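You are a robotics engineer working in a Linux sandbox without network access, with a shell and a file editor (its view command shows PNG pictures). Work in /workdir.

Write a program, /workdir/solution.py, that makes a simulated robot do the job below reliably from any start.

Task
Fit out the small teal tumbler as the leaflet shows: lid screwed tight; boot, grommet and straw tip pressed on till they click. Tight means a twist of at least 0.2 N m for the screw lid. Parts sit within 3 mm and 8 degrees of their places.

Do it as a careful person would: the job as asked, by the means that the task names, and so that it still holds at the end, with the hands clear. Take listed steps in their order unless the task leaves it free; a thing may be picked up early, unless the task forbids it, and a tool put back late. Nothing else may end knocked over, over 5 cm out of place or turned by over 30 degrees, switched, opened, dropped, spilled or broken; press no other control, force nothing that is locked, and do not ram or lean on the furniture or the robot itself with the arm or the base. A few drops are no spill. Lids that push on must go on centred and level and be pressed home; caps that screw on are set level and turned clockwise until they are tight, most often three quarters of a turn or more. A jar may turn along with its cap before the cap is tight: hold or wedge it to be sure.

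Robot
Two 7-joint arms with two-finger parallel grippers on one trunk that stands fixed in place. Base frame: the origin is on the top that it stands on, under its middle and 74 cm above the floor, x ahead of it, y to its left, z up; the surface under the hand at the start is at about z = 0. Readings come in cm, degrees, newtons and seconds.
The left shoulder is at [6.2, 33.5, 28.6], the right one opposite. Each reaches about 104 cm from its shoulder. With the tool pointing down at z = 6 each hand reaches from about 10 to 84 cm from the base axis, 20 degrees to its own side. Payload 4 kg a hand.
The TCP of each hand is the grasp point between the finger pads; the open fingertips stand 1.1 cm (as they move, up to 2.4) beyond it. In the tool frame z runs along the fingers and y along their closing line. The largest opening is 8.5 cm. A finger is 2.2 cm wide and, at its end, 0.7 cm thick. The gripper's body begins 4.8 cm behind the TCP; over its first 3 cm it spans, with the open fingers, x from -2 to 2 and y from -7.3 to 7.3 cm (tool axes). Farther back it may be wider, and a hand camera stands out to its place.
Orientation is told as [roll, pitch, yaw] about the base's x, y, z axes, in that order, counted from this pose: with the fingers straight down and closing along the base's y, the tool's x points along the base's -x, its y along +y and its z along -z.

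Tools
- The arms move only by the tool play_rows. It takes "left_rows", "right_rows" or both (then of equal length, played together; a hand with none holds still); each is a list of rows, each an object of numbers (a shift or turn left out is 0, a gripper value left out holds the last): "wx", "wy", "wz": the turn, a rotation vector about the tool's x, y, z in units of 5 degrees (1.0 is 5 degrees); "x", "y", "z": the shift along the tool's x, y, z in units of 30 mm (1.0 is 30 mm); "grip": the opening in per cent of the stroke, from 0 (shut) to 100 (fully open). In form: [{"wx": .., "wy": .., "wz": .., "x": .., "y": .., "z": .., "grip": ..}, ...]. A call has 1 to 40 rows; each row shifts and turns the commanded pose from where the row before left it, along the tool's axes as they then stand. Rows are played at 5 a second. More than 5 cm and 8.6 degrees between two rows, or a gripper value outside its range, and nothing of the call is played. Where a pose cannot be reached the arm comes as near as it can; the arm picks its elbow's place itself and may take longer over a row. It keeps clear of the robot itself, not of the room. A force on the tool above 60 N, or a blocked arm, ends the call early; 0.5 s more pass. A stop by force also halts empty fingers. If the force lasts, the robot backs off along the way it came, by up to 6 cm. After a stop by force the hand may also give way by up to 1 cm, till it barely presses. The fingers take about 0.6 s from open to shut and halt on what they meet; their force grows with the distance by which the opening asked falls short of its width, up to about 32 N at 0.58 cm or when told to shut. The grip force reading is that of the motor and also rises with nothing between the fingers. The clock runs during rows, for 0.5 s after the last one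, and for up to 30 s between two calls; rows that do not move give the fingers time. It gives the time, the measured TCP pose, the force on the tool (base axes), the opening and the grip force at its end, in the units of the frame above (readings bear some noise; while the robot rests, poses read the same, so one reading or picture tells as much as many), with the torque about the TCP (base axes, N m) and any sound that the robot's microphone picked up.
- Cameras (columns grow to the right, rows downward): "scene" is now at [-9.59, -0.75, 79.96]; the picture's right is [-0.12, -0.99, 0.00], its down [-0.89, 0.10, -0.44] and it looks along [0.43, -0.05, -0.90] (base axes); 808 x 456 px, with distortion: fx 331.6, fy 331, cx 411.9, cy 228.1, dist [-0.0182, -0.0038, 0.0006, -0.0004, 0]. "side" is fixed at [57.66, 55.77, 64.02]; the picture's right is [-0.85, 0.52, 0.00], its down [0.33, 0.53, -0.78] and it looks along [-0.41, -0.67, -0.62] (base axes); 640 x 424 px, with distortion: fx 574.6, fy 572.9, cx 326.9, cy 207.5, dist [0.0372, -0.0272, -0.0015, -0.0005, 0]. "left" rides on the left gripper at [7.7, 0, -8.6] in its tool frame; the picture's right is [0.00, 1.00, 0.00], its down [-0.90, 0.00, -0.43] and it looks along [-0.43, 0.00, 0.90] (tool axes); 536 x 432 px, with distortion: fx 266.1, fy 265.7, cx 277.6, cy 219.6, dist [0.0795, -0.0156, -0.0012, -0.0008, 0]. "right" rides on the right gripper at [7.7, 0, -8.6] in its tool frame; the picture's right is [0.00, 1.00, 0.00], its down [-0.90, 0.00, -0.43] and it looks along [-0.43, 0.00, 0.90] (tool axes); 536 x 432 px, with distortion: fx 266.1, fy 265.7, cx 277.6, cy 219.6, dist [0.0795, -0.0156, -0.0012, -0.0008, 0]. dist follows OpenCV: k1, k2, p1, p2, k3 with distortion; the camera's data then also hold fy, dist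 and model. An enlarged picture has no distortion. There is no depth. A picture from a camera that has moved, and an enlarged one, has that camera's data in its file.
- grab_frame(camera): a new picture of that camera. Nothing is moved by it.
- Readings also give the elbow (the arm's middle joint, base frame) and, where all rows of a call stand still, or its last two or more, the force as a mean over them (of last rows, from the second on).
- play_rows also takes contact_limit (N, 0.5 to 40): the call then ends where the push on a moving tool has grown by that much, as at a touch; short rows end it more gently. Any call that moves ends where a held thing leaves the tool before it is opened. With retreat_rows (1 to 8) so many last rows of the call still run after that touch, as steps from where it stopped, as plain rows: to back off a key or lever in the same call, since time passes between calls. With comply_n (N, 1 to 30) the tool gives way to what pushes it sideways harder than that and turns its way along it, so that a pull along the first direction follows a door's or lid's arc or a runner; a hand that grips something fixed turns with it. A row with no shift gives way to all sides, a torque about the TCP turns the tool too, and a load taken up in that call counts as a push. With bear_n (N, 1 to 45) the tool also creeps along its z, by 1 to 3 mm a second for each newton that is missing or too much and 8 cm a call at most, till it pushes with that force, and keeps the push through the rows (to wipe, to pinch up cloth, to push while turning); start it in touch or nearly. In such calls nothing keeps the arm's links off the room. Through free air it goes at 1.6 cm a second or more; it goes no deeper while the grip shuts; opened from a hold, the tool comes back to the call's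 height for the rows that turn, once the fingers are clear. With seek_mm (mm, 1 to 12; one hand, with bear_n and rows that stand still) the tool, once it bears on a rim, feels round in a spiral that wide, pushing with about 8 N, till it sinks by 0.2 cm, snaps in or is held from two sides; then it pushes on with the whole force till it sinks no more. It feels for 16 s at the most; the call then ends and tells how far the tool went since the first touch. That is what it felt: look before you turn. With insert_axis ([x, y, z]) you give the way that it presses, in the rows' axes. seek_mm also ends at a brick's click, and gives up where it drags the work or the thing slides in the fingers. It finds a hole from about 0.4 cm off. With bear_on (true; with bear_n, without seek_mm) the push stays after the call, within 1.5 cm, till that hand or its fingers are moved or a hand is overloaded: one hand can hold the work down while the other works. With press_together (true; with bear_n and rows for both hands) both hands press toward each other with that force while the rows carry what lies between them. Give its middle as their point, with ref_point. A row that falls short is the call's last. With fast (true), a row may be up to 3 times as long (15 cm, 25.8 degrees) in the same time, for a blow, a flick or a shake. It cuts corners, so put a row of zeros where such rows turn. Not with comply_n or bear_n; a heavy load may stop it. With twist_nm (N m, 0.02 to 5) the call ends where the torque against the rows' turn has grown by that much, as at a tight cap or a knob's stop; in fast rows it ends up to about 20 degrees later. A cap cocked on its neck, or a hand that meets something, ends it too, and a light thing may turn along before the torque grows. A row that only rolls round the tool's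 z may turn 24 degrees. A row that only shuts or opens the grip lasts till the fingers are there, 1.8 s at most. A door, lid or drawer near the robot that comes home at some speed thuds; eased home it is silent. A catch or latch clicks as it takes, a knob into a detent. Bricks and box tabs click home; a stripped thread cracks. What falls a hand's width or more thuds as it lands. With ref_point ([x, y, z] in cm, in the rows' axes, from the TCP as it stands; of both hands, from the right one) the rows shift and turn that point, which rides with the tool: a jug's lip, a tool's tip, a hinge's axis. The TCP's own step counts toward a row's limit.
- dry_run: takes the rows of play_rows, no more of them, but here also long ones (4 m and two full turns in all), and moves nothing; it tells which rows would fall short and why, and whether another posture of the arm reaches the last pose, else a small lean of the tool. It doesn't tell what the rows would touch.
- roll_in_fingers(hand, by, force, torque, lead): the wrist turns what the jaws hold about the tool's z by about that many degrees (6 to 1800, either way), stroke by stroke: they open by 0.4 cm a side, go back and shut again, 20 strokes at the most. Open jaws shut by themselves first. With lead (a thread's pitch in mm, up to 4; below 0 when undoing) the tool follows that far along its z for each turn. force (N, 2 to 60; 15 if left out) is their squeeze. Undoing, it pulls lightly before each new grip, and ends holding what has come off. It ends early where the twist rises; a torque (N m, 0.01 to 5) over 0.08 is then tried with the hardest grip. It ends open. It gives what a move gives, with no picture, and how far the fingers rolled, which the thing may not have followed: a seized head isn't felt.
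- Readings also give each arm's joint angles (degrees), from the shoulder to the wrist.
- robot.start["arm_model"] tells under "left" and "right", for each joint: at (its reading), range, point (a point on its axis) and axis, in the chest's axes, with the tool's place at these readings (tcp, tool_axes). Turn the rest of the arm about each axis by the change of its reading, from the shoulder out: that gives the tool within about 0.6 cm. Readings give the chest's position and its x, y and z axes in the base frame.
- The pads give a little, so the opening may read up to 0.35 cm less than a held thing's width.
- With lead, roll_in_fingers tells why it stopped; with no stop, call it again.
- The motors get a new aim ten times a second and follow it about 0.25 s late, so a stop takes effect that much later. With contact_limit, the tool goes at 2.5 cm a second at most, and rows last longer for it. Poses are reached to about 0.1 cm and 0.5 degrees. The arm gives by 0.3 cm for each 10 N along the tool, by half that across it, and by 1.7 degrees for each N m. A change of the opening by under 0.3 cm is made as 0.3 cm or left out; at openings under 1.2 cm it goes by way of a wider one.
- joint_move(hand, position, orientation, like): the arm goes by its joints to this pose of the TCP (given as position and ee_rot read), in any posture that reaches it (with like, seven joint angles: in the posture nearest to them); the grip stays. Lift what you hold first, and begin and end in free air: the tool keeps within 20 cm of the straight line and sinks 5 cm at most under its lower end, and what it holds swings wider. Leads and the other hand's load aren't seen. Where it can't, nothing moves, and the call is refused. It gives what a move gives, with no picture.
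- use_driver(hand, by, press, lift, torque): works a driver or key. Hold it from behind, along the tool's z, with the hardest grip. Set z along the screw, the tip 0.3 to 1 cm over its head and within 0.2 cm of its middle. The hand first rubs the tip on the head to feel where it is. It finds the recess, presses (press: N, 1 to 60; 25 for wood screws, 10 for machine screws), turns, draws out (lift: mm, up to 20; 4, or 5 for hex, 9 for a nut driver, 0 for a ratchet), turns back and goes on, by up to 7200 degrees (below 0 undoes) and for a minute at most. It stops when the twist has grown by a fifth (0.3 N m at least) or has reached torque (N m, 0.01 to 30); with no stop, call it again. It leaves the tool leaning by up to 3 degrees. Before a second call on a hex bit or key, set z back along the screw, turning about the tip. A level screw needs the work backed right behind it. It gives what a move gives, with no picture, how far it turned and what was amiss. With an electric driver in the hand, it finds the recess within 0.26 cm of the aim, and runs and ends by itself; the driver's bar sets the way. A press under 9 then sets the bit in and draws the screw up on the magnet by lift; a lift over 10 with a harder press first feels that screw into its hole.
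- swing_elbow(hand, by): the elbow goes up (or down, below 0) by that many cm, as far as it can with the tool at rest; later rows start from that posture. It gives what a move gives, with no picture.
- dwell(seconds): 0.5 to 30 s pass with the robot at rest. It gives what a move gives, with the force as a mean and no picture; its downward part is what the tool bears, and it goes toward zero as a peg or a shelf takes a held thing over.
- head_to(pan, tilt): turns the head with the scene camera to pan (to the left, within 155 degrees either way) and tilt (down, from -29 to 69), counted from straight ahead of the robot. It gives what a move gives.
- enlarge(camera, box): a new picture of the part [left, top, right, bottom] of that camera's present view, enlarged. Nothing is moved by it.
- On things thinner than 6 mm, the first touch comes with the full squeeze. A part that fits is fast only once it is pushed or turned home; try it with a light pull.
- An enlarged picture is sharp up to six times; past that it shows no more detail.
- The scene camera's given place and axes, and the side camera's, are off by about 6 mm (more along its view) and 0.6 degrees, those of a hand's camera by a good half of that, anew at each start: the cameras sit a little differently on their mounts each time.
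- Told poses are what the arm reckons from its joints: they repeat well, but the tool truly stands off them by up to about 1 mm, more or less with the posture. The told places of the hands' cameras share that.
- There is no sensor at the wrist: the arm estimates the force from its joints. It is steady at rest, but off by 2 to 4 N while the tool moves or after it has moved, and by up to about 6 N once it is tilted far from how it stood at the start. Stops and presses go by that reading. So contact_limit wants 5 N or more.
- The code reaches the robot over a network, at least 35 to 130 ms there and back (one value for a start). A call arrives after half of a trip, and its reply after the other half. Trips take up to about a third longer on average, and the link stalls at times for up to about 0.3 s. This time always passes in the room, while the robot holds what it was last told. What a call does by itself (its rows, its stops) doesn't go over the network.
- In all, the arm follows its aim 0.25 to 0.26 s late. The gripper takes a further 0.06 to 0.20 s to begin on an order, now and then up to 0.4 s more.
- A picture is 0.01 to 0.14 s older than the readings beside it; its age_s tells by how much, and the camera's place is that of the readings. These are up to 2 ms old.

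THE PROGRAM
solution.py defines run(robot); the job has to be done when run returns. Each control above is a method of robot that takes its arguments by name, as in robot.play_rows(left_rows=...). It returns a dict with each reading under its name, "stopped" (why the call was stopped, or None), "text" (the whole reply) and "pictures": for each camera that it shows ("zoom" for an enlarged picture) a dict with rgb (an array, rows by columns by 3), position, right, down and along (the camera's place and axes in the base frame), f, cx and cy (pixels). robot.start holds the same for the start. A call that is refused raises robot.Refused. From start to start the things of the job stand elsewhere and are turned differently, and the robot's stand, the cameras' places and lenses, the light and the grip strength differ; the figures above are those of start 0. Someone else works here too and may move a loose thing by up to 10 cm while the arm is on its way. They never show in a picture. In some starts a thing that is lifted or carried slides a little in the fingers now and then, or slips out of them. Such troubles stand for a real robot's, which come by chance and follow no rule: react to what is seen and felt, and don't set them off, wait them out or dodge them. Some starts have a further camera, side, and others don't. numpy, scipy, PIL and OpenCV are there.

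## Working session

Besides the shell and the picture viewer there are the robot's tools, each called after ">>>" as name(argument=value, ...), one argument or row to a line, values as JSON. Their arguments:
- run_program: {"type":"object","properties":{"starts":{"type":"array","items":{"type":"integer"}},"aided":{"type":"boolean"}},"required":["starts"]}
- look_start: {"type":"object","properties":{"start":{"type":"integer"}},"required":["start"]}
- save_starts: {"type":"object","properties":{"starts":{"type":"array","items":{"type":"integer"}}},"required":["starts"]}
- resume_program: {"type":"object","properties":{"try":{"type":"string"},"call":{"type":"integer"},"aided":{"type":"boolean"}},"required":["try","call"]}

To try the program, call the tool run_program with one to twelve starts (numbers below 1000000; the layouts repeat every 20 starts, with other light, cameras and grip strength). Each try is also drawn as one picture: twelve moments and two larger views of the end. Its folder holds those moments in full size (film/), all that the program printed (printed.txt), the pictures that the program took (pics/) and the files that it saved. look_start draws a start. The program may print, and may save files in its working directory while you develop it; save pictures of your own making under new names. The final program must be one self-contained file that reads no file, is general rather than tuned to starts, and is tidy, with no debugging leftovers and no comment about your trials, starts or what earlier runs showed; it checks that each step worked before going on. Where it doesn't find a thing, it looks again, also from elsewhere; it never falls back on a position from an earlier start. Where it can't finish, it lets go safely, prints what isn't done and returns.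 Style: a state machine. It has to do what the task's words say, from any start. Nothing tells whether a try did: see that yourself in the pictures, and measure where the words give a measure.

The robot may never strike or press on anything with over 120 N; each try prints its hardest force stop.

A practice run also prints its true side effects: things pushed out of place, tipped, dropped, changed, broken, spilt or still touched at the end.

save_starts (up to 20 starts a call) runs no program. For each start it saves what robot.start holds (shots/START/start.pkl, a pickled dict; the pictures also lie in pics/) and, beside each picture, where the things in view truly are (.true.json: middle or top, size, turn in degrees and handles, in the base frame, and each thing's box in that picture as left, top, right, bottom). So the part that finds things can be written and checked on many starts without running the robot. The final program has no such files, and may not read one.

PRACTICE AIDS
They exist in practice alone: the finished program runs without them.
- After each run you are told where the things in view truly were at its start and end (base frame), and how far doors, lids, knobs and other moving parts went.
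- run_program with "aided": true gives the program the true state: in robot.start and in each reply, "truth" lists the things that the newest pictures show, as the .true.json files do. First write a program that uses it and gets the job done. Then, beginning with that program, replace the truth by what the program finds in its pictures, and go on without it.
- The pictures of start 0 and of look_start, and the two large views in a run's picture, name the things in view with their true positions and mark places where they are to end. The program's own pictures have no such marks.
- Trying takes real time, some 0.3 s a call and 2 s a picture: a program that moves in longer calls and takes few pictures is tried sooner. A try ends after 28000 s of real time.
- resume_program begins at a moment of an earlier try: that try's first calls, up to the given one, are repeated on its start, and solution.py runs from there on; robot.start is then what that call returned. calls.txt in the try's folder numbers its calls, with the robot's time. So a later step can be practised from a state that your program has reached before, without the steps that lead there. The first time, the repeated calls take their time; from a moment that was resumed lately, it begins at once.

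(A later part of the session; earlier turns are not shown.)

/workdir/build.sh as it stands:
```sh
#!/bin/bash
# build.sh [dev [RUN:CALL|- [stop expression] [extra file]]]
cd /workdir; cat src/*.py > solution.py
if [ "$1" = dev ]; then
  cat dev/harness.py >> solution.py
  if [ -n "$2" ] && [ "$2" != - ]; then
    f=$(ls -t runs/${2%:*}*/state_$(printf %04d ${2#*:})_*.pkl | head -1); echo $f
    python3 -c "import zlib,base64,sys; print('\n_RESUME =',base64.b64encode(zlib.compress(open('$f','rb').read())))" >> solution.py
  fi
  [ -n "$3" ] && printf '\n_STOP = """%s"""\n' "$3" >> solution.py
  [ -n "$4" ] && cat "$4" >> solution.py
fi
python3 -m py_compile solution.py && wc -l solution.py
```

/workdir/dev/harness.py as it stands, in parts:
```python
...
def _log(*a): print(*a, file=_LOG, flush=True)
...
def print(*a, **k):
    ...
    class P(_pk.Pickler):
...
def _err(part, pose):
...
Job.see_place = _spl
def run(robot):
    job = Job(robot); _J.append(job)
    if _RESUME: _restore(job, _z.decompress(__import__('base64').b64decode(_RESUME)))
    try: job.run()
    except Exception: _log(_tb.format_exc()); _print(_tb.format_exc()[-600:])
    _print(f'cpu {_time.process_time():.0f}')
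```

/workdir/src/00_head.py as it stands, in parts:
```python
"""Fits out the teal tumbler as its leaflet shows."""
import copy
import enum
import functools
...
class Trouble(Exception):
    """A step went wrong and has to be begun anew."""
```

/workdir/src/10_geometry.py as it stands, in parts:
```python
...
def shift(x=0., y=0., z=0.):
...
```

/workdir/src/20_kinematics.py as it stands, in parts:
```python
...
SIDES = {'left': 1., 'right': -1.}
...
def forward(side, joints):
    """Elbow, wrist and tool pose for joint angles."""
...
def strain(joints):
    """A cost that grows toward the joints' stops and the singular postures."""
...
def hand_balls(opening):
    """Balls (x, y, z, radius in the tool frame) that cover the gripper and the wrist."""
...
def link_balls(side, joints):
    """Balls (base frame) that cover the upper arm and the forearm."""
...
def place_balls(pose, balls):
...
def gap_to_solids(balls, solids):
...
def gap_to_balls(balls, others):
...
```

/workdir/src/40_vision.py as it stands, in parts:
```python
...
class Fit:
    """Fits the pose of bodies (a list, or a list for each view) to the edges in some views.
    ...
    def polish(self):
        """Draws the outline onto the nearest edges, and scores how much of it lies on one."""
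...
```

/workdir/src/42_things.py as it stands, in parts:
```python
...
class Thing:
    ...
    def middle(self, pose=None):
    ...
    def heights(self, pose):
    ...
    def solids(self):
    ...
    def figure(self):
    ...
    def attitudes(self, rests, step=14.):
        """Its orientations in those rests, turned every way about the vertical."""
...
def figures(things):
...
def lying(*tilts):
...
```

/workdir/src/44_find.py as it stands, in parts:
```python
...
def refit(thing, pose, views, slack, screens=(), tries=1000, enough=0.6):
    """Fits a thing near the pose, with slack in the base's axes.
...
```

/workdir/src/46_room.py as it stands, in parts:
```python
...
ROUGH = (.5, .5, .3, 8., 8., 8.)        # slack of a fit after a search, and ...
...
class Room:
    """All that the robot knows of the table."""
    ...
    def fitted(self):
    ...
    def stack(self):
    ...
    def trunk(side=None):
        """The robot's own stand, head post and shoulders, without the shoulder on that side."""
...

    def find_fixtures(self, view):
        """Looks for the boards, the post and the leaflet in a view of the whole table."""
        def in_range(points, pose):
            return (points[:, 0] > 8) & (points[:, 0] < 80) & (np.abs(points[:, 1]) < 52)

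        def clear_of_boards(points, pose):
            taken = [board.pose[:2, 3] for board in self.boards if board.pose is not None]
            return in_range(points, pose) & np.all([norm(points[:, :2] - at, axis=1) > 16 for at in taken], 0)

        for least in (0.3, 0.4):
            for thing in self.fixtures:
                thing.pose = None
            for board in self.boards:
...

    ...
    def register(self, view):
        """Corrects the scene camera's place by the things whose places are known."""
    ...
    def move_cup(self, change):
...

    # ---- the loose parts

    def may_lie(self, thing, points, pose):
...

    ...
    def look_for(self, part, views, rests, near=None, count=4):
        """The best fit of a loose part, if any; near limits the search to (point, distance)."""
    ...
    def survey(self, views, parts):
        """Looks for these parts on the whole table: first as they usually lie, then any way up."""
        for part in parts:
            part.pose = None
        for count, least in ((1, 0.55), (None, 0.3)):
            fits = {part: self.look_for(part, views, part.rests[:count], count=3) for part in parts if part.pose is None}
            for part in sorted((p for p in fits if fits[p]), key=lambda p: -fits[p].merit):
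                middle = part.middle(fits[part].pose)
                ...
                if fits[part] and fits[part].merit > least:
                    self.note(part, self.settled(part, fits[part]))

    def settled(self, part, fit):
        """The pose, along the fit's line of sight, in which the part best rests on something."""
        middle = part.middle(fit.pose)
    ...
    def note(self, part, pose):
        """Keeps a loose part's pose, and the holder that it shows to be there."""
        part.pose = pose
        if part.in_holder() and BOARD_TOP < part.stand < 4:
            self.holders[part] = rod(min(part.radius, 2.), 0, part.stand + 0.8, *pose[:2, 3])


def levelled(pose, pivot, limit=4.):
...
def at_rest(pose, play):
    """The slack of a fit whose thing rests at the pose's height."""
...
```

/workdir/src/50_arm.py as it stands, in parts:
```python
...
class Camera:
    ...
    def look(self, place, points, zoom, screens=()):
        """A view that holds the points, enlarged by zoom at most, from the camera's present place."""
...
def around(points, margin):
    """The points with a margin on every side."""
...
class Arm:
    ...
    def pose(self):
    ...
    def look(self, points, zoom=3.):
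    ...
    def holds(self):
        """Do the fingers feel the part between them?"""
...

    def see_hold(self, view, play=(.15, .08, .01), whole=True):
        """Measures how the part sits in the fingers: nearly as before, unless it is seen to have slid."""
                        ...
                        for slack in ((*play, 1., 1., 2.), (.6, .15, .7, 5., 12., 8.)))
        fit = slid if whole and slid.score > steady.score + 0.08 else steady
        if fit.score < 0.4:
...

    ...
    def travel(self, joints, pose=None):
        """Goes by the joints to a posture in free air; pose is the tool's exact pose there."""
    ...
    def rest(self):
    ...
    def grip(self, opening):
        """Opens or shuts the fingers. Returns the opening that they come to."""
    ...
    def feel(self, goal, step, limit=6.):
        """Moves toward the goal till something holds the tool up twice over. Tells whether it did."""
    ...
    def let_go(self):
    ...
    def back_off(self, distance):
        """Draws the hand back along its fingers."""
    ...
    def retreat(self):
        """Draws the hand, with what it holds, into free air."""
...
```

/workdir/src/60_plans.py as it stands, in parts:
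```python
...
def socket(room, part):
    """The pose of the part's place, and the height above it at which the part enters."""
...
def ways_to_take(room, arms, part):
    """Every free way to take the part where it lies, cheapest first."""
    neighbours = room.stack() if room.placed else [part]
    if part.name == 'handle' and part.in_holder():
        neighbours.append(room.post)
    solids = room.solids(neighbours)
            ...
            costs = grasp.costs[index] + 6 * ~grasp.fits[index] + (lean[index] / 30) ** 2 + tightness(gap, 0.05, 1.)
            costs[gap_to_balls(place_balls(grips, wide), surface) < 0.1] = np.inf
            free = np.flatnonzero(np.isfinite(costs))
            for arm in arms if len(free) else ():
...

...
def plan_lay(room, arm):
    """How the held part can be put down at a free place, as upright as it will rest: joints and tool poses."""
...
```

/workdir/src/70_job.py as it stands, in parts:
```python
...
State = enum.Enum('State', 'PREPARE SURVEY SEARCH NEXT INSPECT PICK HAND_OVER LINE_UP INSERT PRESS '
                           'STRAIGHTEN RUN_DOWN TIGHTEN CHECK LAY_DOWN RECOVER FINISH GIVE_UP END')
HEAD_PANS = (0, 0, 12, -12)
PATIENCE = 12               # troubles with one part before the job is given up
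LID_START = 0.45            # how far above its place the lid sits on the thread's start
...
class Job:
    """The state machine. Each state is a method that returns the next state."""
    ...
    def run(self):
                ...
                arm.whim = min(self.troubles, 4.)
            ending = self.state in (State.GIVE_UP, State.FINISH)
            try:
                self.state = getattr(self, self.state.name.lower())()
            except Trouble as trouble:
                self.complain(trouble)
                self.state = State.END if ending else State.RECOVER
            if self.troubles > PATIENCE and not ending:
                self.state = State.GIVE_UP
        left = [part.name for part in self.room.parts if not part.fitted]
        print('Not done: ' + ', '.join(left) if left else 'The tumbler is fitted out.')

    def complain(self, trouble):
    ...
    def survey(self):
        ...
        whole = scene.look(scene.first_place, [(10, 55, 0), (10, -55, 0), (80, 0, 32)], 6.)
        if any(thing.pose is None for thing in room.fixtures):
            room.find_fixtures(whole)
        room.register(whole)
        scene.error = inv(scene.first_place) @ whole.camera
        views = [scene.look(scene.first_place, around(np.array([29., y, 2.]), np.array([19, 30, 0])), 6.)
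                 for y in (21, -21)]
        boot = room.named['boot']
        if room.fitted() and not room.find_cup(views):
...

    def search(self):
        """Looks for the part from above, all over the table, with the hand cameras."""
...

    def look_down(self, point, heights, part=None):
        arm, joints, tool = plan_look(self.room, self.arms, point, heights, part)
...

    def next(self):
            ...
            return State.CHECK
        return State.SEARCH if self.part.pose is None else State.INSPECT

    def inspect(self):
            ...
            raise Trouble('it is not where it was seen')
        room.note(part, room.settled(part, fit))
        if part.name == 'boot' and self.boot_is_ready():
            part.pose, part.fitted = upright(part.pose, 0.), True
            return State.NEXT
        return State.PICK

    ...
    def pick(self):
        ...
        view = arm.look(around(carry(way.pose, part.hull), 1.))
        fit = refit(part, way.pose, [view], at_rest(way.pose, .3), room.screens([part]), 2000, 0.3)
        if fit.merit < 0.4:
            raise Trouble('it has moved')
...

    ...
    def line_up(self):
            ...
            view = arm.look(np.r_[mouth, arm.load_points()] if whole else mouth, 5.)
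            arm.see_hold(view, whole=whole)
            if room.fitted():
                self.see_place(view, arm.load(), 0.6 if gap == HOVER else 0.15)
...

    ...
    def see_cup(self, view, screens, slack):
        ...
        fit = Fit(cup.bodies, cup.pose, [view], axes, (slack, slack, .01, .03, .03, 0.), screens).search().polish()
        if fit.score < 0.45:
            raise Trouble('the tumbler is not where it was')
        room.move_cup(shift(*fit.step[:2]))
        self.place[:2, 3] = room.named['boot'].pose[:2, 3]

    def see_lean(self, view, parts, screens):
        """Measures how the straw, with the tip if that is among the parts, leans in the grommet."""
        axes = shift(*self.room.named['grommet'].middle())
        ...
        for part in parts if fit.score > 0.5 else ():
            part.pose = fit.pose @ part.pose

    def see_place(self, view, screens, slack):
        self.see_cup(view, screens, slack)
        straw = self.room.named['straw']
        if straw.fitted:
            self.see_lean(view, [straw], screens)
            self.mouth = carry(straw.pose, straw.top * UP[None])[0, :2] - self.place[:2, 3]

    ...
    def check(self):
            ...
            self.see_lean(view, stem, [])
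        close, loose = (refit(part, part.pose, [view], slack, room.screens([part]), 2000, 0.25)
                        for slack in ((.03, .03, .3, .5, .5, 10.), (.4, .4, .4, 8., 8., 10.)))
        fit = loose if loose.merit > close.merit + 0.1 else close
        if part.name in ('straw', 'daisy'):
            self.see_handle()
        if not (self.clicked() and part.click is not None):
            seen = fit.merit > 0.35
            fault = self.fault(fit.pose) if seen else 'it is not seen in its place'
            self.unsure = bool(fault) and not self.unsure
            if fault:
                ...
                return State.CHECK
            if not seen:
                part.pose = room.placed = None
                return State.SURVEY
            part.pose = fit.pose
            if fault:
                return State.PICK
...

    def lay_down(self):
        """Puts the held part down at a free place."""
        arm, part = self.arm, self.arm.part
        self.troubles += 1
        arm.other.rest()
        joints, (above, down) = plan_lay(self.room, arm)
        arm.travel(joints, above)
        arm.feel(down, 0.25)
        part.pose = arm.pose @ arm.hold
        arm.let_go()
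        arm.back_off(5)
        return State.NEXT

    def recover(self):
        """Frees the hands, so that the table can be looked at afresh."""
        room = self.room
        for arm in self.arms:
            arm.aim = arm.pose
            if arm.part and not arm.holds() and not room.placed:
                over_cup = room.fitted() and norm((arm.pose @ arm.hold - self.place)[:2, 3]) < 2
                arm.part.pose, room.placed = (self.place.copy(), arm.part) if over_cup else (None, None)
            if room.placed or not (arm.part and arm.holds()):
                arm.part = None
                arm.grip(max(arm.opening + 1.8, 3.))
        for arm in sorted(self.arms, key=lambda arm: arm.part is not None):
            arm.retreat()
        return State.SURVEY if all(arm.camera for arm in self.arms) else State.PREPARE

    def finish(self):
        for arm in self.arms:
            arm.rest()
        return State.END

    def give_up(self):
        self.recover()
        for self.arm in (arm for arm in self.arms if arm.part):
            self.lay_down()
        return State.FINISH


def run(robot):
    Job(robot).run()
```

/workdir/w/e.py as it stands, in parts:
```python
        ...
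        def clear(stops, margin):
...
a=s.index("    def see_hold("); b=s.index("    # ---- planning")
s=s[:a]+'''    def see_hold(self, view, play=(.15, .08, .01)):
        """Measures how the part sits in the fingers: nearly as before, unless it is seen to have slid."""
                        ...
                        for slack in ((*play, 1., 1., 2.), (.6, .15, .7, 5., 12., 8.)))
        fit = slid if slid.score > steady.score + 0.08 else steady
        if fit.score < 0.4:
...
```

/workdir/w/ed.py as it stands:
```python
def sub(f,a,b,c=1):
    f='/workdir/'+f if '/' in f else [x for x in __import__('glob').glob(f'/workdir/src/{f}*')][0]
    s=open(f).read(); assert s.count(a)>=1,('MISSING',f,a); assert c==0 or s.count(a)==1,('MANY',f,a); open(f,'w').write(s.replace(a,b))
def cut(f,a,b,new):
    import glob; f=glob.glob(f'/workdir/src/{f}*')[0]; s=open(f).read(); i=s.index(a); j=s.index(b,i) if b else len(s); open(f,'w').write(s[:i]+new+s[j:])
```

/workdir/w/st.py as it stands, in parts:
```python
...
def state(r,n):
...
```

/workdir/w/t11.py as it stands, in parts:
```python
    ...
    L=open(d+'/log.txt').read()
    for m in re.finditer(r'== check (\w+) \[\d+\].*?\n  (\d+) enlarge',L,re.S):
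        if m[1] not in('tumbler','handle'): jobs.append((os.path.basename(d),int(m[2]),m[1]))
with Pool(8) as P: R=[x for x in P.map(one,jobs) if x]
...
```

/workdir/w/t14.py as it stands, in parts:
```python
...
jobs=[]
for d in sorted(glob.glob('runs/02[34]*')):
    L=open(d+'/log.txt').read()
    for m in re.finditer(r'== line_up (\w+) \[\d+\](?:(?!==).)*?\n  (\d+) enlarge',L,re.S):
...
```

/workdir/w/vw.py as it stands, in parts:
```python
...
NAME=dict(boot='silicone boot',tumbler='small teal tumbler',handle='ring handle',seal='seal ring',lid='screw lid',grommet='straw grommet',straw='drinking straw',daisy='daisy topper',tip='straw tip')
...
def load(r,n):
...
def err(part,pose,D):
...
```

```bash
cd /workdir; cat > w/e1.py <<'E'
exec(open('w/ed.py').read())
sub('00',"import copy\n","import contextlib\nimport copy\n")
# ---- run loop
cut('70',"            ending = self.state in","        left = [part.name for",'''            try:
                self.state = getattr(self, self.state.name.lower())()
            except (Trouble, ValueError) as trouble:
                self.complain(trouble)
                self.state = State.RECOVER
            if self.troubles > PATIENCE and self.state not in (State.FINISH, State.END):
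                self.state = State.GIVE_UP
''')
# ---- survey
sub('70','''        if any(thing.pose is None for thing in room.fixtures):
            room.find_fixtures(whole)
        room.register(whole)
''','''        if not room.fixtures_stand(whole):
            room.find_fixtures(whole)
            room.register(whole)
''')
sub('70','''        views = [scene.look(scene.first_place, around(np.array([29., y, 2.]), np.array([19, 30, 0])), 6.)
                 for y in (21, -21)]
''','''        half = np.array([(10, 21, 2), (29, -9, 2), (29, 51, 2), (43, 21, 19)])
        views = [scene.look(scene.first_place, half * (1, sign, 1), 6.) for sign in SIDES.values()]
''')
cut('70',"    def search(self):","    def look_down",'''    def lost(self):
        """The parts that have to be found now: the one in work, and tall ones that an arm might hit."""
        held = [arm.part for arm in self.arms]
        return [part for part in self.room.parts
                if part.pose is None and part not in held and (part is self.part or part.top > 10)]

    def search(self):
        """Looks for a lost part from above, all over the table, with the hand cameras."""
        room, part = self.room, self.lost()[0]
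        for x, y in SEARCH_SPOTS:
            arm = self.look_down(np.array([x, y, 0.]), (21., 25., 30.))
            fit = room.look_for(part, [arm.look(around(np.array([x, y, 0.]), 14.))], part.rests)
            if fit and fit.merit > 0.45:
                room.note(part, room.settled(part, fit))
                return State.NEXT
        room.mistakes.clear()
        if part is self.part:
            self.suspect_on_cup()
        raise Trouble(f'the {part.name} is nowhere to be seen')

    def suspect_on_cup(self):
        """Has the part in work looked for on the tumbler, where it may have dropped."""
        if self.room.fitted():
            self.place, self.entry = socket(self.room, self.part)
            self.part.pose, self.room.placed = self.place.copy(), self.part

''')
sub('70',"PATIENCE = 12 ","SEARCH_SPOTS = [(24, 0), (24, 22), (24, -22), (42, 0), (42, 24), (42, -24), (28, 42), (28, -42), (14, 14), (14, -14)]\nPATIENCE = 12 ")
sub('70',"return State.SEARCH if self.part.pose is None else State.INSPECT","return State.SEARCH if self.lost() else State.INSPECT")
sub('70','''        room.note(part, room.settled(part, fit))
        if part.name == 'boot' and''','''        room.note(part, room.settled(part, fit))
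        if norm(part.middle() - middle) > 3:
            self.complain('it lies elsewhere')
            return State.INSPECT
        if part.name == 'boot' and''')
sub('70','''        fit = refit(part, way.pose, [view], at_rest(way.pose, .3), room.screens([part]), 2000, 0.3)
''','''        slack = (.3, .3, .2, 3., 3., 3.) if room.placed else at_rest(way.pose, .3)
        fit = refit(part, way.pose, [view], slack, room.screens([part]), 2000, 0.3)
''')
# ---- line up
sub('70',"            arm.see_hold(view, whole=whole)\n","            if whole:\n                arm.see_hold(view)\n")
sub('50',"play=(.15, .08, .01), whole=True):","play=(.15, .08, .01)):")
sub('50',"slid if whole and slid.score","slid if slid.score")
sub('70','''        if fit.score < 0.45:
            raise Trouble('the tumbler is not where it was')
        room.move_cup(shift(*fit.step[:2]))
''','''        if fit.score < 0.38 and fit.shown > 0.2:
            raise Trouble('the tumbler is not where it was')
        if fit.score > 0.45:
            room.move_cup(shift(*fit.step[:2]))
''')
sub('70','''leans in the grommet."""''','''leans. Tells whether it is there."""''')
sub('70','''            part.pose = fit.pose @ part.pose

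''','''            part.pose = fit.pose @ part.pose
        return fit.score > 0.3 or fit.shown < 0.1

''')
sub('70','''            self.see_lean(view, [straw], screens)
''','''            if not self.see_lean(view, [straw], screens):
                raise Trouble('the straw is not where it was')
''')
# ---- check
sub('70','''        close, loose = (refit(part, part.pose, [view], slack, room.screens([part]), 2000, 0.25)
                        for slack in ((.03, .03, .3, .5, .5, 10.), (.4, .4, .4, 8., 8., 10.)))
        fit = loose if loose.merit > close.merit + 0.1 else close
        if part.name in''','''        if part.name in''')
sub('70','''            seen = fit.merit > 0.35
            fault = self.fault(fit.pose) if seen else 'it is not seen in its place'
''','''            pose = room.look_on_cup(part, view)
            fault = 'it is not seen in its place' if pose is None else self.fault(pose)
''')
sub('70','''            if not seen:
                part.pose = room.placed = None
                return State.SURVEY
            part.pose = fit.pose
            if fault:''','''            part.pose = pose
            if pose is None:
                room.placed = None
                return State.SURVEY
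            if fault:''')
# ---- recover
cut('70',"    def lay_down(self):","def run(robot)",'''    def lay_down(self):
        self.troubles += 1
        self.put_down(self.arm)
        return State.NEXT

    def put_down(self, arm):
        """Puts the held part down at a free place."""
        arm.other.rest()
        joints, (above, down) = plan_lay(self.room, arm)
        arm.travel(joints, above)
        arm.feel(down, 0.25)
        arm.part.pose = arm.pose @ arm.hold
        arm.let_go()
        arm.back_off(5)

    def recover(self):
        """Frees the hands, so that the table can be looked at afresh."""
        room = self.room
        for arm in self.arms:
            arm.aim = arm.pose
            if arm.part and not arm.holds() and not room.placed:
                arm.part.pose = None
                if room.fitted() and norm((arm.pose @ arm.hold - room.named['boot'].pose)[:2, 3]) < 2.5:
                    self.suspect_on_cup()
            if room.placed or not (arm.part and arm.holds()):
                arm.part = None
                arm.grip(max(arm.opening + 1.8, 3.))
        for arm in sorted(self.arms, key=lambda arm: arm.part is not None):
            arm.retreat()
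        return State.SURVEY if all(arm.camera for arm in self.arms) else State.PREPARE

    def give_up(self):
        """Puts down whatever the hands hold."""
        for arm in self.arms * 3:
            with contextlib.suppress(Trouble):
                self.recover()
                if arm.part:
                    self.put_down(arm)
        return State.FINISH

    def finish(self):
        for arm in self.arms * 2:
            with contextlib.suppress(Trouble):
                arm.rest()
        return State.END


''')
# ---- room
sub('46','''    def find_fixtures(self, view):''','''    def fixtures_stand(self, view):
        """Is the furniture known, and does the scene camera show the boards where they were?"""
        if any(thing.pose is None for thing in self.fixtures):
            return False
        self.register(view)
        return all(refit(board, board.pose, [view], (.5, .5, .1, .3, .3, 1.5), self.screens([board])).score > 0.4
                   for board in self.boards)

    def find_fixtures(self, view):''')
sub('46','''    # ---- the loose parts
''','''    def look_on_cup(self, part, view):
        """The part's pose on the tumbler: where it is thought to be, or any way up on the top; else None."""
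        least, screens = 0.52 if part.name in ('seal', 'lid') else 0.35, self.screens([part])   # these resemble the neck
        close, loose = (refit(part, part.pose, [view], slack, screens, 2000, 0.25)
                        for slack in ((.03, .03, .3, .5, .5, 10.), (.4, .4, .4, 8., 8., 10.)))
        fit = loose if loose.merit > close.merit + 0.1 else close
        if fit.merit > least + 0.12:
            return fit.pose
        x, y, base = self.named['boot'].pose[:3, 3]
        top = max(other.heights(other.pose).max() for other in self.fitted()[:6])
        poses = [shift(z=base + part.seat + 0.4) @ pose for pose in part.attitudes(lying(0, 20))]
        poses += [shift(z=top - 0.4 - part.heights(pose).min()) @ pose for pose in part.attitudes(part.rests)]
        wide = find(part, [view], poses, lambda points, pose: norm(points[:, :2] - (x, y), axis=1) < 4,
                    [ROUGH], screens, count=8)
        if wide and wide[0].merit > max(fit.merit + 0.15, 0.55):
            return wide[0].pose
        return fit.pose if fit.merit > least else None

    # ---- the loose parts
''')
sub('46','''any way up."""
        for part in parts:
''','''any way up.

        A part that does not show is taken to be hidden where it was last seen."""
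        last_seen = {part: part.pose for part in parts}
        for part in parts:
''')
sub('46','''                    self.note(part, self.settled(part, fits[part]))
''','''                    self.note(part, self.settled(part, fits[part]))
        for part in parts:
            part.pose = last_seen[part] if part.pose is None else part.pose
''')
# ---- plans
sub('60','''    neighbours = room.stack() if room.placed else [part]
''','''    neighbours = room.stack() if room.placed else [part]
    beneath = [solid for other in neighbours if other is not part for solid in other.solids()]
''')
sub('60','''            costs[gap_to_balls(place_balls(grips, wide), surface) < 0.1] = np.inf
''','''            if beneath:
                costs += 8 * np.maximum(0, 0.1 - gap_to_solids(place_balls(runs[:, -1], wide), beneath))
            costs[gap_to_balls(place_balls(grips, wide), surface) < 0.1] = np.inf
''')
E
python3 w/e1.py && cat > w/t12.py <<'E'
exec(open('w/vw.py').read())
import re,time,collections
from multiprocessing import Pool
ORDER=list(NAME)
_find=find
def find(*a,**k):
    r=_find(*a,**k); W.append(round(r[0].merit,2) if r else 0); return r
W=[]
def one(a):
    r,n,part=a
    v,room,D=load(r,n); t=D['truth']; p=room.named[part]; out=[]
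    if p.pose is None: return out
    room.placed=p
    cup=room.cup([q for q in room.fitted()[:6] if q.period is None])
    axes=shift(*cup.pose[:2,3],min(cup.heights(cup.pose).max(),14.))
    f=Fit(cup.bodies,cup.pose,[v],axes,(.4,.4,.01,.03,.03,0),p.figure()+figures(q for q in room.fitted() if q.period or q.name in('straw',))).search().polish()
    room.move_cup(shift(*f.step[:2]))
    there=norm(np.subtract(t[NAME[part]]['centre'],p.middle()))<1.2
    def m(q):
        W.clear(); t0=time.time(); pose=room.look_on_cup(q,v); return (None if pose is None else err(q,pose,D)),list(W),round(time.time()-t0,1)
    out.append((part,there,m(p),r[-3:],n))
    k=ORDER.index(part)+1
    if k<9 and there:
        q=room.named[ORDER[k]]; p.fitted=True; q.pose=shift(*room.named['boot'].pose[:3,3])@shift(z=q.seat)
        out.append((q.name,False,m(q),r[-3:],n))
    return out
jobs=[]
for d in sorted(glob.glob('runs/02[34]*')):
    L=open(d+'/log.txt').read()
    for m in re.finditer(r'== check (\w+) \[\d+\].*?\n  (\d+) enlarge',L,re.S): jobs.append((os.path.basename(d),int(m[2]),m[1]))
with Pool(2) as P: R=[y for x in P.map(one,jobs) for y in x]
for part in ORDER[1:]:
    X=[x for x in R if x[0]==part and not x[1]]
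    print(part,'neg wide',sorted([w for x in X for w in x[2][1]])[-4:],[x[2:] for x in X if x[2][0]])
    for x in R:
        if x[0]==part and x[1] and x[2][1] and (x[2][0] is None or x[2][1][0]>.55): print('   ',*x[2:])
print(max(x[2][2] for x in R))
E
time python3 w/t12.py
```

```text
tumbler neg wide [] []
handle neg wide [np.float64(0.18), np.float64(0.18), np.float64(0.19), np.float64(0.19)] []
seal neg wide [np.float64(0.4), np.float64(0.41), np.float64(0.42), np.float64(0.43)] []
    ('seal err [-0.07 -0.17  0.09] tilt 27/26', [np.float64(0.77)], 1.0) 213 213
lid neg wide [np.float64(0.33), np.float64(0.33), np.float64(0.38), np.float64(0.45)] []
grommet neg wide [np.float64(0.27), np.float64(0.27), np.float64(0.27), np.float64(0.28)] []
straw neg wide [0, 0, np.float64(0.07), np.float64(0.1)] []
daisy neg wide [np.float64(0.29), np.float64(0.3), np.float64(0.31), np.float64(0.34)] []
tip neg wide [np.float64(0.4), np.float64(0.41), np.float64(0.44), np.float64(0.47)] []
6.3
real	3m2.379s
user	5m57.502s
sys	0m3.303s
```

```bash
cd /workdir; python3 - <<'E'
s=open('dev/harness.py').read()
s=s.replace("def run(robot):","""_cm = Job.complain
def _cmp(self, t):
    if isinstance(t, ValueError): _log(_tb.format_exc())
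    _cm(self, t)
Job.complain = _cmp
_lc = Room.look_on_cup
def _loc(self, part, view):
    p = _lc(self, part, view); _log('     look_on_cup', _err(part, p)); return p
Room.look_on_cup = _loc
def run(robot):""")
open('dev/harness.py','w').write(s)
E
./build.sh dev
```

```text
2423 solution.py
```

>>> run_program(
  starts=[217,213,212,202],
  aided=true,
)

```text
start 217: the program ran to its end; ended at 820 s after 494 calls; force stops 0; side effects: none; picture: runs/025_start217/film.png
truly, at the start (base frame, cm): silicone boot middle [29.3, -2.1, 1.3], turned -122.0 degrees; ring handle middle [27.8, 13.0, 5.9], turned -82.0 degrees; seal ring middle [26.9, 22.9, 2.9], turned -82.0 degrees; drinking straw middle [40.0, -23.5, 9.1], turned -82.0 degrees; daisy topper middle [28.5, -20.6, 3.2], turned -82.0 degrees; small teal tumbler middle [42.6, 11.1, 4.6], turned 29.0 degrees; screw lid middle [35.3, -24.4, 2.8], turned -87.0 degrees; straw grommet middle [27.7, -15.1, 2.0], turned -82.0 degrees; straw tip middle [29.3, -26.0, 3.9], turned -82.0 degrees; tumbler leaflet middle [61.9, 1.8, 13.3], turned -90.0 degrees; cup parts board middle [33.3, 17.5, 4.6], turned -82.0 degrees; mica tub middle [66.5, -62.0, 3.5], turned -74.0 degrees; lid parts board middle [34.4, -19.7, 1.7], turned -82.0 degrees
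truly, at the end (base frame, cm): silicone boot middle [29.6, -2.2, 1.3], turned -168.0 degrees; ring handle middle [28.2, -2.6, 8.4], turned -162.0 degrees; seal ring middle [29.6, -2.1, 12.9], turned -97.0 degrees; drinking straw middle [29.6, -2.2, 10.1], turned -36.0 degrees; daisy topper middle [29.6, -2.2, 15.3], turned -103.0 degrees; small teal tumbler middle [29.6, -2.2, 6.8], turned -60.0 degrees; screw lid middle [29.6, -2.2, 12.8], turned 137.0 degrees; straw grommet middle [29.6, -2.2, 14.0], turned -87.0 degrees; straw tip middle [29.6, -2.2, 19.3], turned -53.0 degrees
[349] straw: the right arm finds no free way
[494] The tumbler is fitted out.
cpu 96

start 213: the program ran to its end; ended at 771 s after 480 calls; force stops 0; side effects: none; picture: runs/025_start213/film.png
truly, at the start (base frame, cm): silicone boot middle [23.0, -0.5, 1.3], turned -86.0 degrees; ring handle middle [25.4, 15.0, 5.9], turned -98.0 degrees; seal ring middle [27.3, 24.8, 2.9], turned -98.0 degrees; drinking straw middle [29.9, -26.1, 9.1], turned -106.0 degrees; daisy topper middle [20.6, -18.6, 3.2], turned -106.0 degrees; small teal tumbler middle [34.5, 16.4, 4.6], turned 143.0 degrees; screw lid middle [35.3, -20.7, 2.8], turned 114.0 degrees; straw grommet middle [22.1, -13.4, 2.0], turned -106.0 degrees; straw tip middle [19.0, -23.9, 3.9], turned -106.0 degrees; tumbler leaflet middle [55.6, 1.3, 13.3], turned -89.0 degrees; cup parts board middle [31.9, 17.8, 4.6], turned -98.0 degrees; lid parts board middle [26.3, -20.3, 1.7], turned -106.0 degrees
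truly, at the end (base frame, cm): silicone boot middle [23.0, -0.9, 1.3], turned -128.0 degrees; ring handle middle [21.6, -1.4, 8.4], turned -162.0 degrees; seal ring middle [22.9, -1.0, 12.9], turned -87.0 degrees; drinking straw middle [22.9, -0.9, 10.1], turned -46.0 degrees; daisy topper middle [23.0, -0.9, 15.3], turned -102.0 degrees; small teal tumbler middle [23.0, -0.9, 6.8], turned 18.0 degrees; screw lid middle [23.0, -0.9, 12.8], turned 59.0 degrees; straw grommet middle [23.0, -0.9, 14.0], turned -107.0 degrees; straw tip middle [22.9, -0.9, 19.4], turned -136.0 degrees
[99] handle: the right hand fell short: stopped in row 7 (right hand): the held thing left the tool; the commanded pose is now the measured one
[291] lid: the right arm finds no free way
[480] The tumbler is fitted out.
cpu 97

start 212: the program ran to its end; ended at 903 s after 529 calls; force stops 0; side effects: none; picture: runs/025_start212/film.png
truly, at the start (base frame, cm): silicone boot middle [24.6, -0.7, 1.3], turned -91.0 degrees; ring handle middle [27.2, 12.4, 5.9], turned -65.0 degrees; seal ring middle [23.4, 21.6, 2.9], turned -65.0 degrees; drinking straw middle [29.2, -25.1, 9.1], turned -116.0 degrees; daisy topper middle [21.3, -16.2, 3.2], turned -116.0 degrees; small teal tumbler middle [35.5, 13.7, 4.6], turned -55.0 degrees; screw lid middle [35.2, -19.8, 2.8], turned -122.0 degrees; straw grommet middle [31.1, -9.8, 0.9], turned 31.0 degrees; straw tip middle [18.8, -21.1, 3.9], turned -116.0 degrees; tumbler leaflet middle [56.8, -0.9, 13.3], turned -91.0 degrees; mica tub middle [61.5, -62.0, 3.5], turned -74.0 degrees; cup parts board middle [31.1, 18.3, 4.6], turned -65.0 degrees; lid parts board middle [26.7, -18.8, 1.7], turned -116.0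 degrees
truly, at the end (base frame, cm): silicone boot middle [24.7, -0.6, 1.3], turned -137.0 degrees; ring handle middle [23.2, -0.8, 8.4], turned -173.0 degrees; seal ring middle [24.6, -0.6, 12.9], turned -31.0 degrees; drinking straw middle [24.6, -0.6, 10.1], turned -14.0 degrees; daisy topper middle [24.7, -0.6, 15.3], turned -112.0 degrees; small teal tumbler middle [24.7, -0.6, 6.8], turned 14.0 degrees; screw lid middle [24.7, -0.6, 12.8], turned 121.0 degrees; straw grommet middle [24.7, -0.6, 14.0], turned 75.0 degrees; straw tip middle [24.7, -0.6, 19.4], turned 159.0 degrees
[141] seal: the right arm was stopped: stopped (right hand): the held thing left the tool; the commanded pose is now the measured one
[168] seal: joint_move was refused: it found no way there; nothing moved
[430] tip: the left arm was stopped: stopped (left hand): the held thing left the tool; the commanded pose is now the measured one
[528] The tumbler is fitted out.
cpu 108

start 202: the program ran to its end; ended at 706 s after 444 calls; force stops 0; side effects: none; picture: runs/025_start202/film.png
truly, at the start (base frame, cm): silicone boot middle [27.3, -13.4, 1.3], turned -86.0 degrees; ring handle middle [26.4, 9.2, 5.9], turned -98.0 degrees; seal ring middle [28.3, 19.0, 2.9], turned -98.0 degrees; drinking straw middle [39.5, -34.4, 9.1], turned -87.0 degrees; daisy topper middle [28.3, -30.6, 3.2], turned -87.0 degrees; small teal tumbler middle [40.0, 1.9, 4.6], turned -100.0 degrees; screw lid middle [36.7, -21.4, 2.8], turned -123.0 degrees; straw grommet middle [27.9, -25.1, 2.0], turned -87.0 degrees; straw tip middle [28.6, -36.1, 3.9], turned -87.0 degrees; tumbler leaflet middle [59.0, -11.0, 13.3], turned -90.0 degrees; lid parts board middle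 [34.2, -30.2, 1.7], turned -87.0 degrees; cup parts board middle [32.9, 12.0, 4.6], turned -98.0 degrees
truly, at the end (base frame, cm): silicone boot middle [27.3, -13.6, 1.3], turned -129.0 degrees; ring handle middle [25.9, -14.1, 8.4], turned -161.0 degrees; seal ring middle [27.2, -13.6, 12.9], turned -156.0 degrees; drinking straw middle [27.3, -13.6, 10.1], turned -68.0 degrees; daisy topper middle [27.3, -13.6, 15.3], turned -97.0 degrees; small teal tumbler middle [27.3, -13.6, 6.8], turned -177.0 degrees; screw lid middle [27.3, -13.6, 12.8], turned 114.0 degrees; straw grommet middle [27.3, -13.6, 14.0], turned -86.0 degrees; straw tip middle [27.2, -13.6, 19.4], turned -26.0 degrees
[444] The tumbler is fitted out.
cpu 61
```

```bash
cd /workdir; f(){ grep -vE "fit review|== next|after next|look_for|fit settled" runs/$1*/log.txt | grep -B$3 -A$4 -m1 -E "$2" | sed -E 's/ +/ /g; s/\[ /[/g; s/, /,/g; s/ Mz=\S+//; s/ age [0-9]+//' | cut -c1-220; echo; }; f 025_start217 "no free way" 7 6; f 025_start213 "no free way" 7 6; f 025_start212 REFUSED 6 3; f 024_start213 "no free way" 5 8; cat src/20_kinematics.py | sed -n 1,107p
```

```text
 fit <genexpr>:straw score 0.55 shown 0.37 step [-0.01 0.01 -0. ] [-0.23 -0.4 -0.44]
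 fit <genexpr>:straw score 0.66 shown 0.34 step [0.04 0.01 -0.52] [-0.2 -2.57 -0.01]
 look_on_cup straw at [29.75 -2.17 9.58] err [0.15 -0.07 -0.52] tilt 2.6/0
 after check cpu 1.6: straw at [29.75 -2.17 10.09] err [0.15 -0.07 -0.01] tilt 2.6/0
== straighten straw [348]
 349 r grip4.0 t=589.1 p=[33.97,-45.0,46.99] r=[-0.2,0.0,179.8] F=[0.6,1.2,0.5] w=4.06 T[29.6,-2.1,10.1]/0 T[29.6,-2.2,6.8]/0 
 after straighten cpu 0.0: straw at [29.75 -2.17 10.09] err [0.15 -0.07 -0.01] tilt 2.6/0
!! straw: the right arm finds no free way
== recover straw [349]
 350 l grip8.5 t=590.0 p=[29.64,-2.21,24.01] r=[0.0,0.0,60.1] F=[0.1,2.1,1.6] w=8.5 T[29.6,-2.1,10.1]/0 T[29.6,-2.2,6.8]/0 
 351 r grip5.9 t=591.0 p=[33.97,-45.0,46.99] r=[-0.2,0.0,179.8] F=[0.6,1.3,0.5] w=5.93 T[29.6,-2.1,10.1]/0 T[29.6,-2.2,6.8]/0 
 after recover cpu 0.0: straw at [29.75 -2.17 10.09] err [0.15 -0.07 -0.01] tilt 2.6/0
== survey straw [351]
 352 l joint t=593.6 p=[41.3,14.38,32.94] r=[0.3,2.7,101.7] F=[-1.2,0.7,2.1] w=8.5 T[29.6,-2.1,10.1]/0 T[29.6,-2.2,6.8]/0 

 286 r n6 t=475.0 p=[29.07,1.08,10.0] r=[0.3,-54.9,-160.5] F=[0.7,0.7,-1.7] w=7.85 T[22.9,-1.1,12.8]/0 T[22.9,-1.1,6.8]/0 
 287 l n4 t=476.4 p=[22.95,-1.1,18.44] r=[0.2,-0.1,31.9] F=[0.5,0.5,-1.5] w=7.52 T[22.9,-1.1,12.8]/0 T[22.9,-1.1,6.8]/0 
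 288 l joint t=478.6 p=[20.77,1.29,26.15] r=[7.5,11.2,68.2] F=[-0.7,1.0,-1.0] w=7.52 T[22.9,-1.1,12.8]/0 T[22.9,-1.1,6.8]/0 
 289 l joint t=480.8 p=[17.19,2.86,33.94] r=[20.2,12.3,100.3] F=[-0.4,-0.3,0.6] w=7.52 T[22.9,-1.1,12.8]/0 T[22.9,-1.1,6.8]/0 
 290 l joint t=483.0 p=[35.58,20.73,39.55] r=[10.5,5.6,137.8] F=[0.4,0.0,-1.3] w=7.52 T[22.9,-1.1,12.8]/0 T[22.9,-1.1,6.8]/0 
 291 l joint t=485.1 p=[33.97,45.02,47.0] r=[-0.1,-0.1,-179.7] F=[0.8,0.6,0.0] w=7.52 T[22.9,-1.1,12.8]/0 T[22.9,-1.1,6.8]/0 
 after tighten cpu 1.3: lid at [23.02 -1.07 12.92] err [0.12 0.03 0.12] tilt 0.3/0
!! lid: the right arm finds no free way
== recover lid [291]
 292 l grip8.5 t=486.7 p=[33.92,44.97,47.03] r=[0.0,0.0,179.9] F=[0.0,0.3,-0.2] w=8.51 T[22.9,-1.1,12.8]/0 T[22.9,-1.1,6.8]/0 
 293 r grip8.5 t=487.7 p=[29.07,1.08,10.0] r=[0.3,-54.9,-160.5] F=[0.7,0.6,-1.8] w=8.51 T[22.9,-1.1,12.8]/0 T[22.9,-1.1,6.8]/0 
 after recover cpu 0.0: lid at [23.02 -1.07 12.92] err [0.12 0.03 0.12] tilt 0.3/0
== survey lid [293]
 294 r joint t=489.0 p=[29.1,1.07,17.03] r=[0.2,-54.7,-160.5] F=[0.3,2.2,-1.4] w=8.51 T[22.9,-1.1,12.8]/0 T[22.9,-1.1,6.8]/0 

== hand_over seal [165]
 166 enlarge right [148,186,327,330]
 fit <genexpr> score 0.57 shown 0.65 step [-0.02 0.21 -0. ] [6.42 0.5 0.04]
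 fit <genexpr> score 0.58 shown 0.65 step [-0. 0.21 0.01] [7.16 0.58 -0.3 ]
 167 r joint t=289.7 p=[13.06,-0.26,23.17] r=[-10.1,34.0,6.5] F=[-2.4,2.9,-2.2] w=0.77 T[12.4,-2.5,21.9]/142 T[24.6,-0.8,6.8]/0 
 168 r joint t=292.1 p=[17.67,0.08,20.98] r=[-63.8,60.0,-89.7] F=[-3.5,1.8,-1.0] w=0.77 T[15.1,-0.6,21.4]/99 T[24.6,-0.8,6.8]/0 
 REFUSED joint_move {'hand': 'right','position': [36.3,-3.5,16.3],'orientation': [-98.1,28.3,-174.5],'like': [-12.7,70.8,-14.4,117.9,-73.9,81.8,122.4]} [array([-90.6,4.4,-72.4,75.2,4.1,103.6,19.1]),array([14.9,51.2,-20.1
 after hand_over cpu 2.9: seal at [15.13 -0.62 21.36] err [0.03 -0.02 -0.04] tilt 99.4/99
!! seal: joint_move was refused: it found no way there; nothing moved
== recover seal [168]

 860 l grip8.5 t=1747.5 p=[42.03,-23.95,17.01] r=[0.2,0.1,-90.1] F=[-0.6,-0.3,-0.8] w=8.51 T[22.4,-1.2,13.4]/26 T[22.9,-0.6,6.8]/0 
 861 enlarge left [110,19,439,284]
 after search cpu 11.3: seal at [35.6 -21.2 3.16] err [13.2 -20. -10.24] tilt 27.3/26
== inspect seal [861]
 after inspect cpu 0.5: seal at [35.6 -21.2 3.16] err [13.2 -20. -10.24] tilt 27.3/26
!! seal: the left arm finds no free way
== give_up seal [861]
== recover seal [861]
 862 l grip8.5 t=1750.7 p=[42.03,-23.95,17.0] r=[0.2,0.1,-90.1] F=[-0.6,-0.2,-0.7] w=8.51 T[22.4,-1.2,13.4]/26 T[22.9,-0.6,6.8]/0 
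 863 r grip8.5 t=1751.5 p=[33.96,-44.97,47.03] r=[0.0,0.0,179.8] F=[1.8,1.5,-0.2] w=8.51 T[22.4,-1.2,13.4]/26 T[22.9,-0.6,6.8]/0 
 after recover cpu 0.0: seal at [35.6 -21.2 3.16] err [13.2 -20. -10.24] tilt 27.3/26
 after give_up cpu 0.0: seal at [35.6 -21.2 3.16] err [13.2 -20. -10.24] tilt 27.3/26
== finish seal [863]
 864 l joint t=1754.5 p=[50.81,-6.22,53.79] r=[19.6,-13.5,-107.0] F=[-1.0,-0.8,1.1] w=8.51 T[22.4,-1.2,13.4]/26 T[22.9,-0.6,6.8]/0 

# --------------------------------------------------------------------------- the arms' build

SIDES = {'left': 1., 'right': -1.}
UPPER_ARM, FOREARM, HAND = 42.08, 31.45, 30.95
JOINT_RANGE = np.array([175., 126., 175., 145., 175., 117., 175.])
JOINT_RESERVE = np.array([25., 15., 25., 8., 25., 12., 25.])
SWINGS = np.arange(-45., 76., 15.)      # of the elbow, outward about the shoulder-wrist line
STROKE = 8.5
PAD_WIDTH, PAD_LENGTH, PAD_THICKNESS = 2.2, 3.75, 0.7


def shoulder(side):
    return np.array([6., 33. * SIDES[side], 28.58])


def forward(side, joints):
    """Elbow, wrist and tool pose for joint angles."""
    s, q = SIDES[side], np.moveaxis(joints, -1, 0)
    upper = shift(*shoulder(side)) @ turn('z', -s * q[0]) @ turn('y', q[1])
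    upper = upper @ shift(0, 1.18 * s, UPPER_ARM)
    fore = upper @ turn('z', s * q[2]) @ turn('y', q[3]) @ shift(0, -1.28 * s, FOREARM)
    tool = fore @ turn('z', s * q[4]) @ turn('y', q[5]) @ turn('z', s * q[6] + 180)
    return upper[..., :3, 3], fore[..., :3, 3], tool @ shift(z=HAND)


def inverse(side, tool, swing):
    """Joint angles, elbow up, for tool poses and swings of the elbow."""
    s, swing = SIDES[side], np.radians(swing)[..., None]
    wrist = tool[..., :3, 3] - HAND * tool[..., :3, 2] - shoulder(side) + 0 * swing
    reach = wrist
    for _ in range(3):
        along = unit(reach)
        length = np.clip(norm(reach, axis=-1, keepdims=True),
                         15., UPPER_ARM + FOREARM - 0.01)
        lift = np.arccos((UPPER_ARM ** 2 + length ** 2 - FOREARM ** 2) / (2 * UPPER_ARM * length))
        up = unit(UP - along * along[..., 2:])
        across = np.cos(swing) * up + np.sin(swing) * s * np.cross(up, along)
        upper = np.cos(lift) * along + np.sin(lift) * across
        q1, q2 = azimuth(upper), between(upper, UP)
        first = turn('z', q1) @ turn('y', q2)
        fore = np.einsum('...ji,...j->...i', first[..., :3, :3], along * length - UPPER_ARM * upper)
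        q3, q4 = azimuth(fore), between(fore, UP)
        second = first @ turn('z', q3) @ turn('y', q4)
        reach = wrist - 1.18 * s * first[..., :3, 1] + 1.28 * s * second[..., :3, 1]
    rest = np.swapaxes(second[..., :3, :3], -1, -2) @ tool[..., :3, :3]
    q5, q6 = azimuth(rest[..., 2]), between(rest[..., 2], UP)
    q7 = np.degrees(np.arctan2(-rest[..., 2, 1], rest[..., 2, 0]))
    return np.stack([-s * q1, q2, s * q3, q4, s * q5, q6, s * q7], -1)


def strain(joints):
    """A cost that grows toward the joints' stops and the singular postures."""
    room = JOINT_RANGE - np.abs(joints)
    cost = np.sum(np.maximum(0, 1 - room / JOINT_RESERVE) ** 2, -1)
    for joint, least in ((1, 25.), (3, 45.), (5, 20.)):
        cost = cost + 2 * np.maximum(0, 1 - joints[..., joint] / least) ** 2
    return np.where((room.min(-1) < 2) | (joints[..., 3] < 15), np.inf, cost)


def fingertip(opening):
    """How far the fingertips stand beyond the TCP."""
    return 1.1 + 5.715 * (np.sqrt(1 - (opening / 11.43 - 0.1) ** 2) - 0.766)


def hand_balls(opening):
    """Balls (x, y, z, radius in the tool frame) that cover the gripper and the wrist."""
    h, e = opening / 2, fingertip(opening)
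    finger = [(x, h + 0.35, e - 0.35, 0.36) for x in (-0.75, 0., 0.75)]
    finger += [(x, h + 0.7, e - back, 0.7) for x in (-0.45, 0.45) for back in (1.2, 2.2, 3.2)]
    for x in (-0.7, 0.7):
        finger += [(x, h + 0.6, e - 5., 1.2), (x, h + 2., e - 4.9, 1.2), (x, 5.9, -7.6, 1.3),
                   (x, h / 2 + 3.9, e / 2 - 6.2, 1.2), (x, 2.3, -7.5, 2.2)]
    body = [(0, 0, -11.5, 4.), (0, 0, -15.5, 4.2), (0, 0, -20, 4.3), (0, 0, -25.5, 4.7),
            (0, 0, -HAND, 5.), (8.3, 0, -11.2, 2.2), (5.3, 0, -13, 1.2), (-4.4, 0, -11.4, 2.4)]
    body += [(6.6, y, -17, 2.3) for y in (-3, 0, 3)]
    return np.array(finger + [(x, -y, z, r) for x, y, z, r in finger] + body)


def link_balls(side, joints):
    """Balls (base frame) that cover the upper arm and the forearm."""
    elbow, wrist, _ = forward(side, joints)
    centres = [shoulder(side) + (elbow - shoulder(side)) * t for t in (0.2, 0.4, 0.6, 0.8, 1.)]
    centres += [elbow + (wrist - elbow) * t for t in (0.2, 0.4, 0.6, 0.8)]
    centres = np.stack(centres, -2)
    return np.concatenate([centres, np.full(centres.shape[:-1] + (1,), 5.3)], -1)


def place_balls(pose, balls):
    centres = carry(pose, balls[:, :3])
    return np.concatenate([centres, np.broadcast_to(balls[:, 3:], centres.shape[:-1] + (1,))], -1)


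def gap_to_solids(balls, solids):
    gap = balls[..., 2]
    for solid in solids:
        gap = np.minimum(gap, solid.distance(balls[..., :3]))
    return np.min(gap - balls[..., 3], -1)


def gap_to_balls(balls, others):
    a, b = balls[..., :3], others[..., :3]
    square = (np.sum(a * a, -1)[..., :, None] + np.sum(b * b, -1)[..., None, :]
              - 2 * a @ np.swapaxes(b, -1, -2))
    gap = np.sqrt(np.maximum(square, 0)) - balls[..., :, None, 3] - others[..., None, :, 3]
    return gap.min((-1, -2))
```

```bash
cd /workdir; grep -h -A1 REFUSED runs/02*/log.txt | cut -c1-330; cat > w/t15.py <<'E'
exec(open('w/st.py').read())
import re
array=np.array
for f in sorted(glob.glob('runs/02*/log.txt')):
  for l in open(f):
    if 'REFUSED' in l:
        kw=eval(l[l.index('{'):l.index('}')+1]); qs=eval(l[l.index('}')+1:]); s=kw['hand']; a=qs[s=='right']; b=np.array(kw['like']); o='left' if s=='right' else 'right'
        W=np.linspace(a,b,9); T=forward(s,W)[2]; print(T[:,2,3], T[:,0,3], T[:,1,3]); print(strain(W))
        B=place_balls(T,hand_balls(1.)); print('trunk',gap_to_solids(B,Room.trunk()),gap_to_solids(link_balls(s,W),Room.trunk(s)),'table',gap_to_solids(B,[]),gap_to_solids(link_balls(s,W),[]))
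E
python3 w/t15.py
```

```text
   REFUSED joint_move {'hand': 'right', 'position': [36.3, -3.5, 16.3], 'orientation': [-98.1, 28.3, -174.5], 'like': [-12.7, 70.8, -14.4, 117.9, -73.9, 81.8, 122.4]} [array([-90.6,   4.4, -72.4,  75.2,   4.1, 103.6,  19.1]), array([ 14.9,  51.2, -20.1, 105.8, -42.3,  83.2, 123.9])]
   after hand_over cpu 2.9: seal at [15.13 -0.62 21.36] err [ 0.03 -0.02 -0.04] tilt 99.4/99 age 0
[20.94 20.83 20.64 20.34 19.9  19.28 18.49 17.49 16.29] [17.7  19.41 21.38 23.58 25.98 28.52 31.14 33.78 36.35] [ 0.05  0.35  0.52  0.52  0.29 -0.2  -0.98 -2.08 -3.49]
[0. 0. 0. 0. 0. 0. 0. 0. 0.]
trunk [10.72 11.95 13.47 14.8  13.97 12.38 10.62  8.98  7.46] [27.81 25.81 23.77 21.8  19.9  18.08 16.35 14.7  13.15] table [17.24 16.4  15.6  14.8  13.97 12.38 10.62  8.98  7.46] [27.91 25.81 23.77 21.8  19.9  18.08 16.35 14.7  13.15]
```

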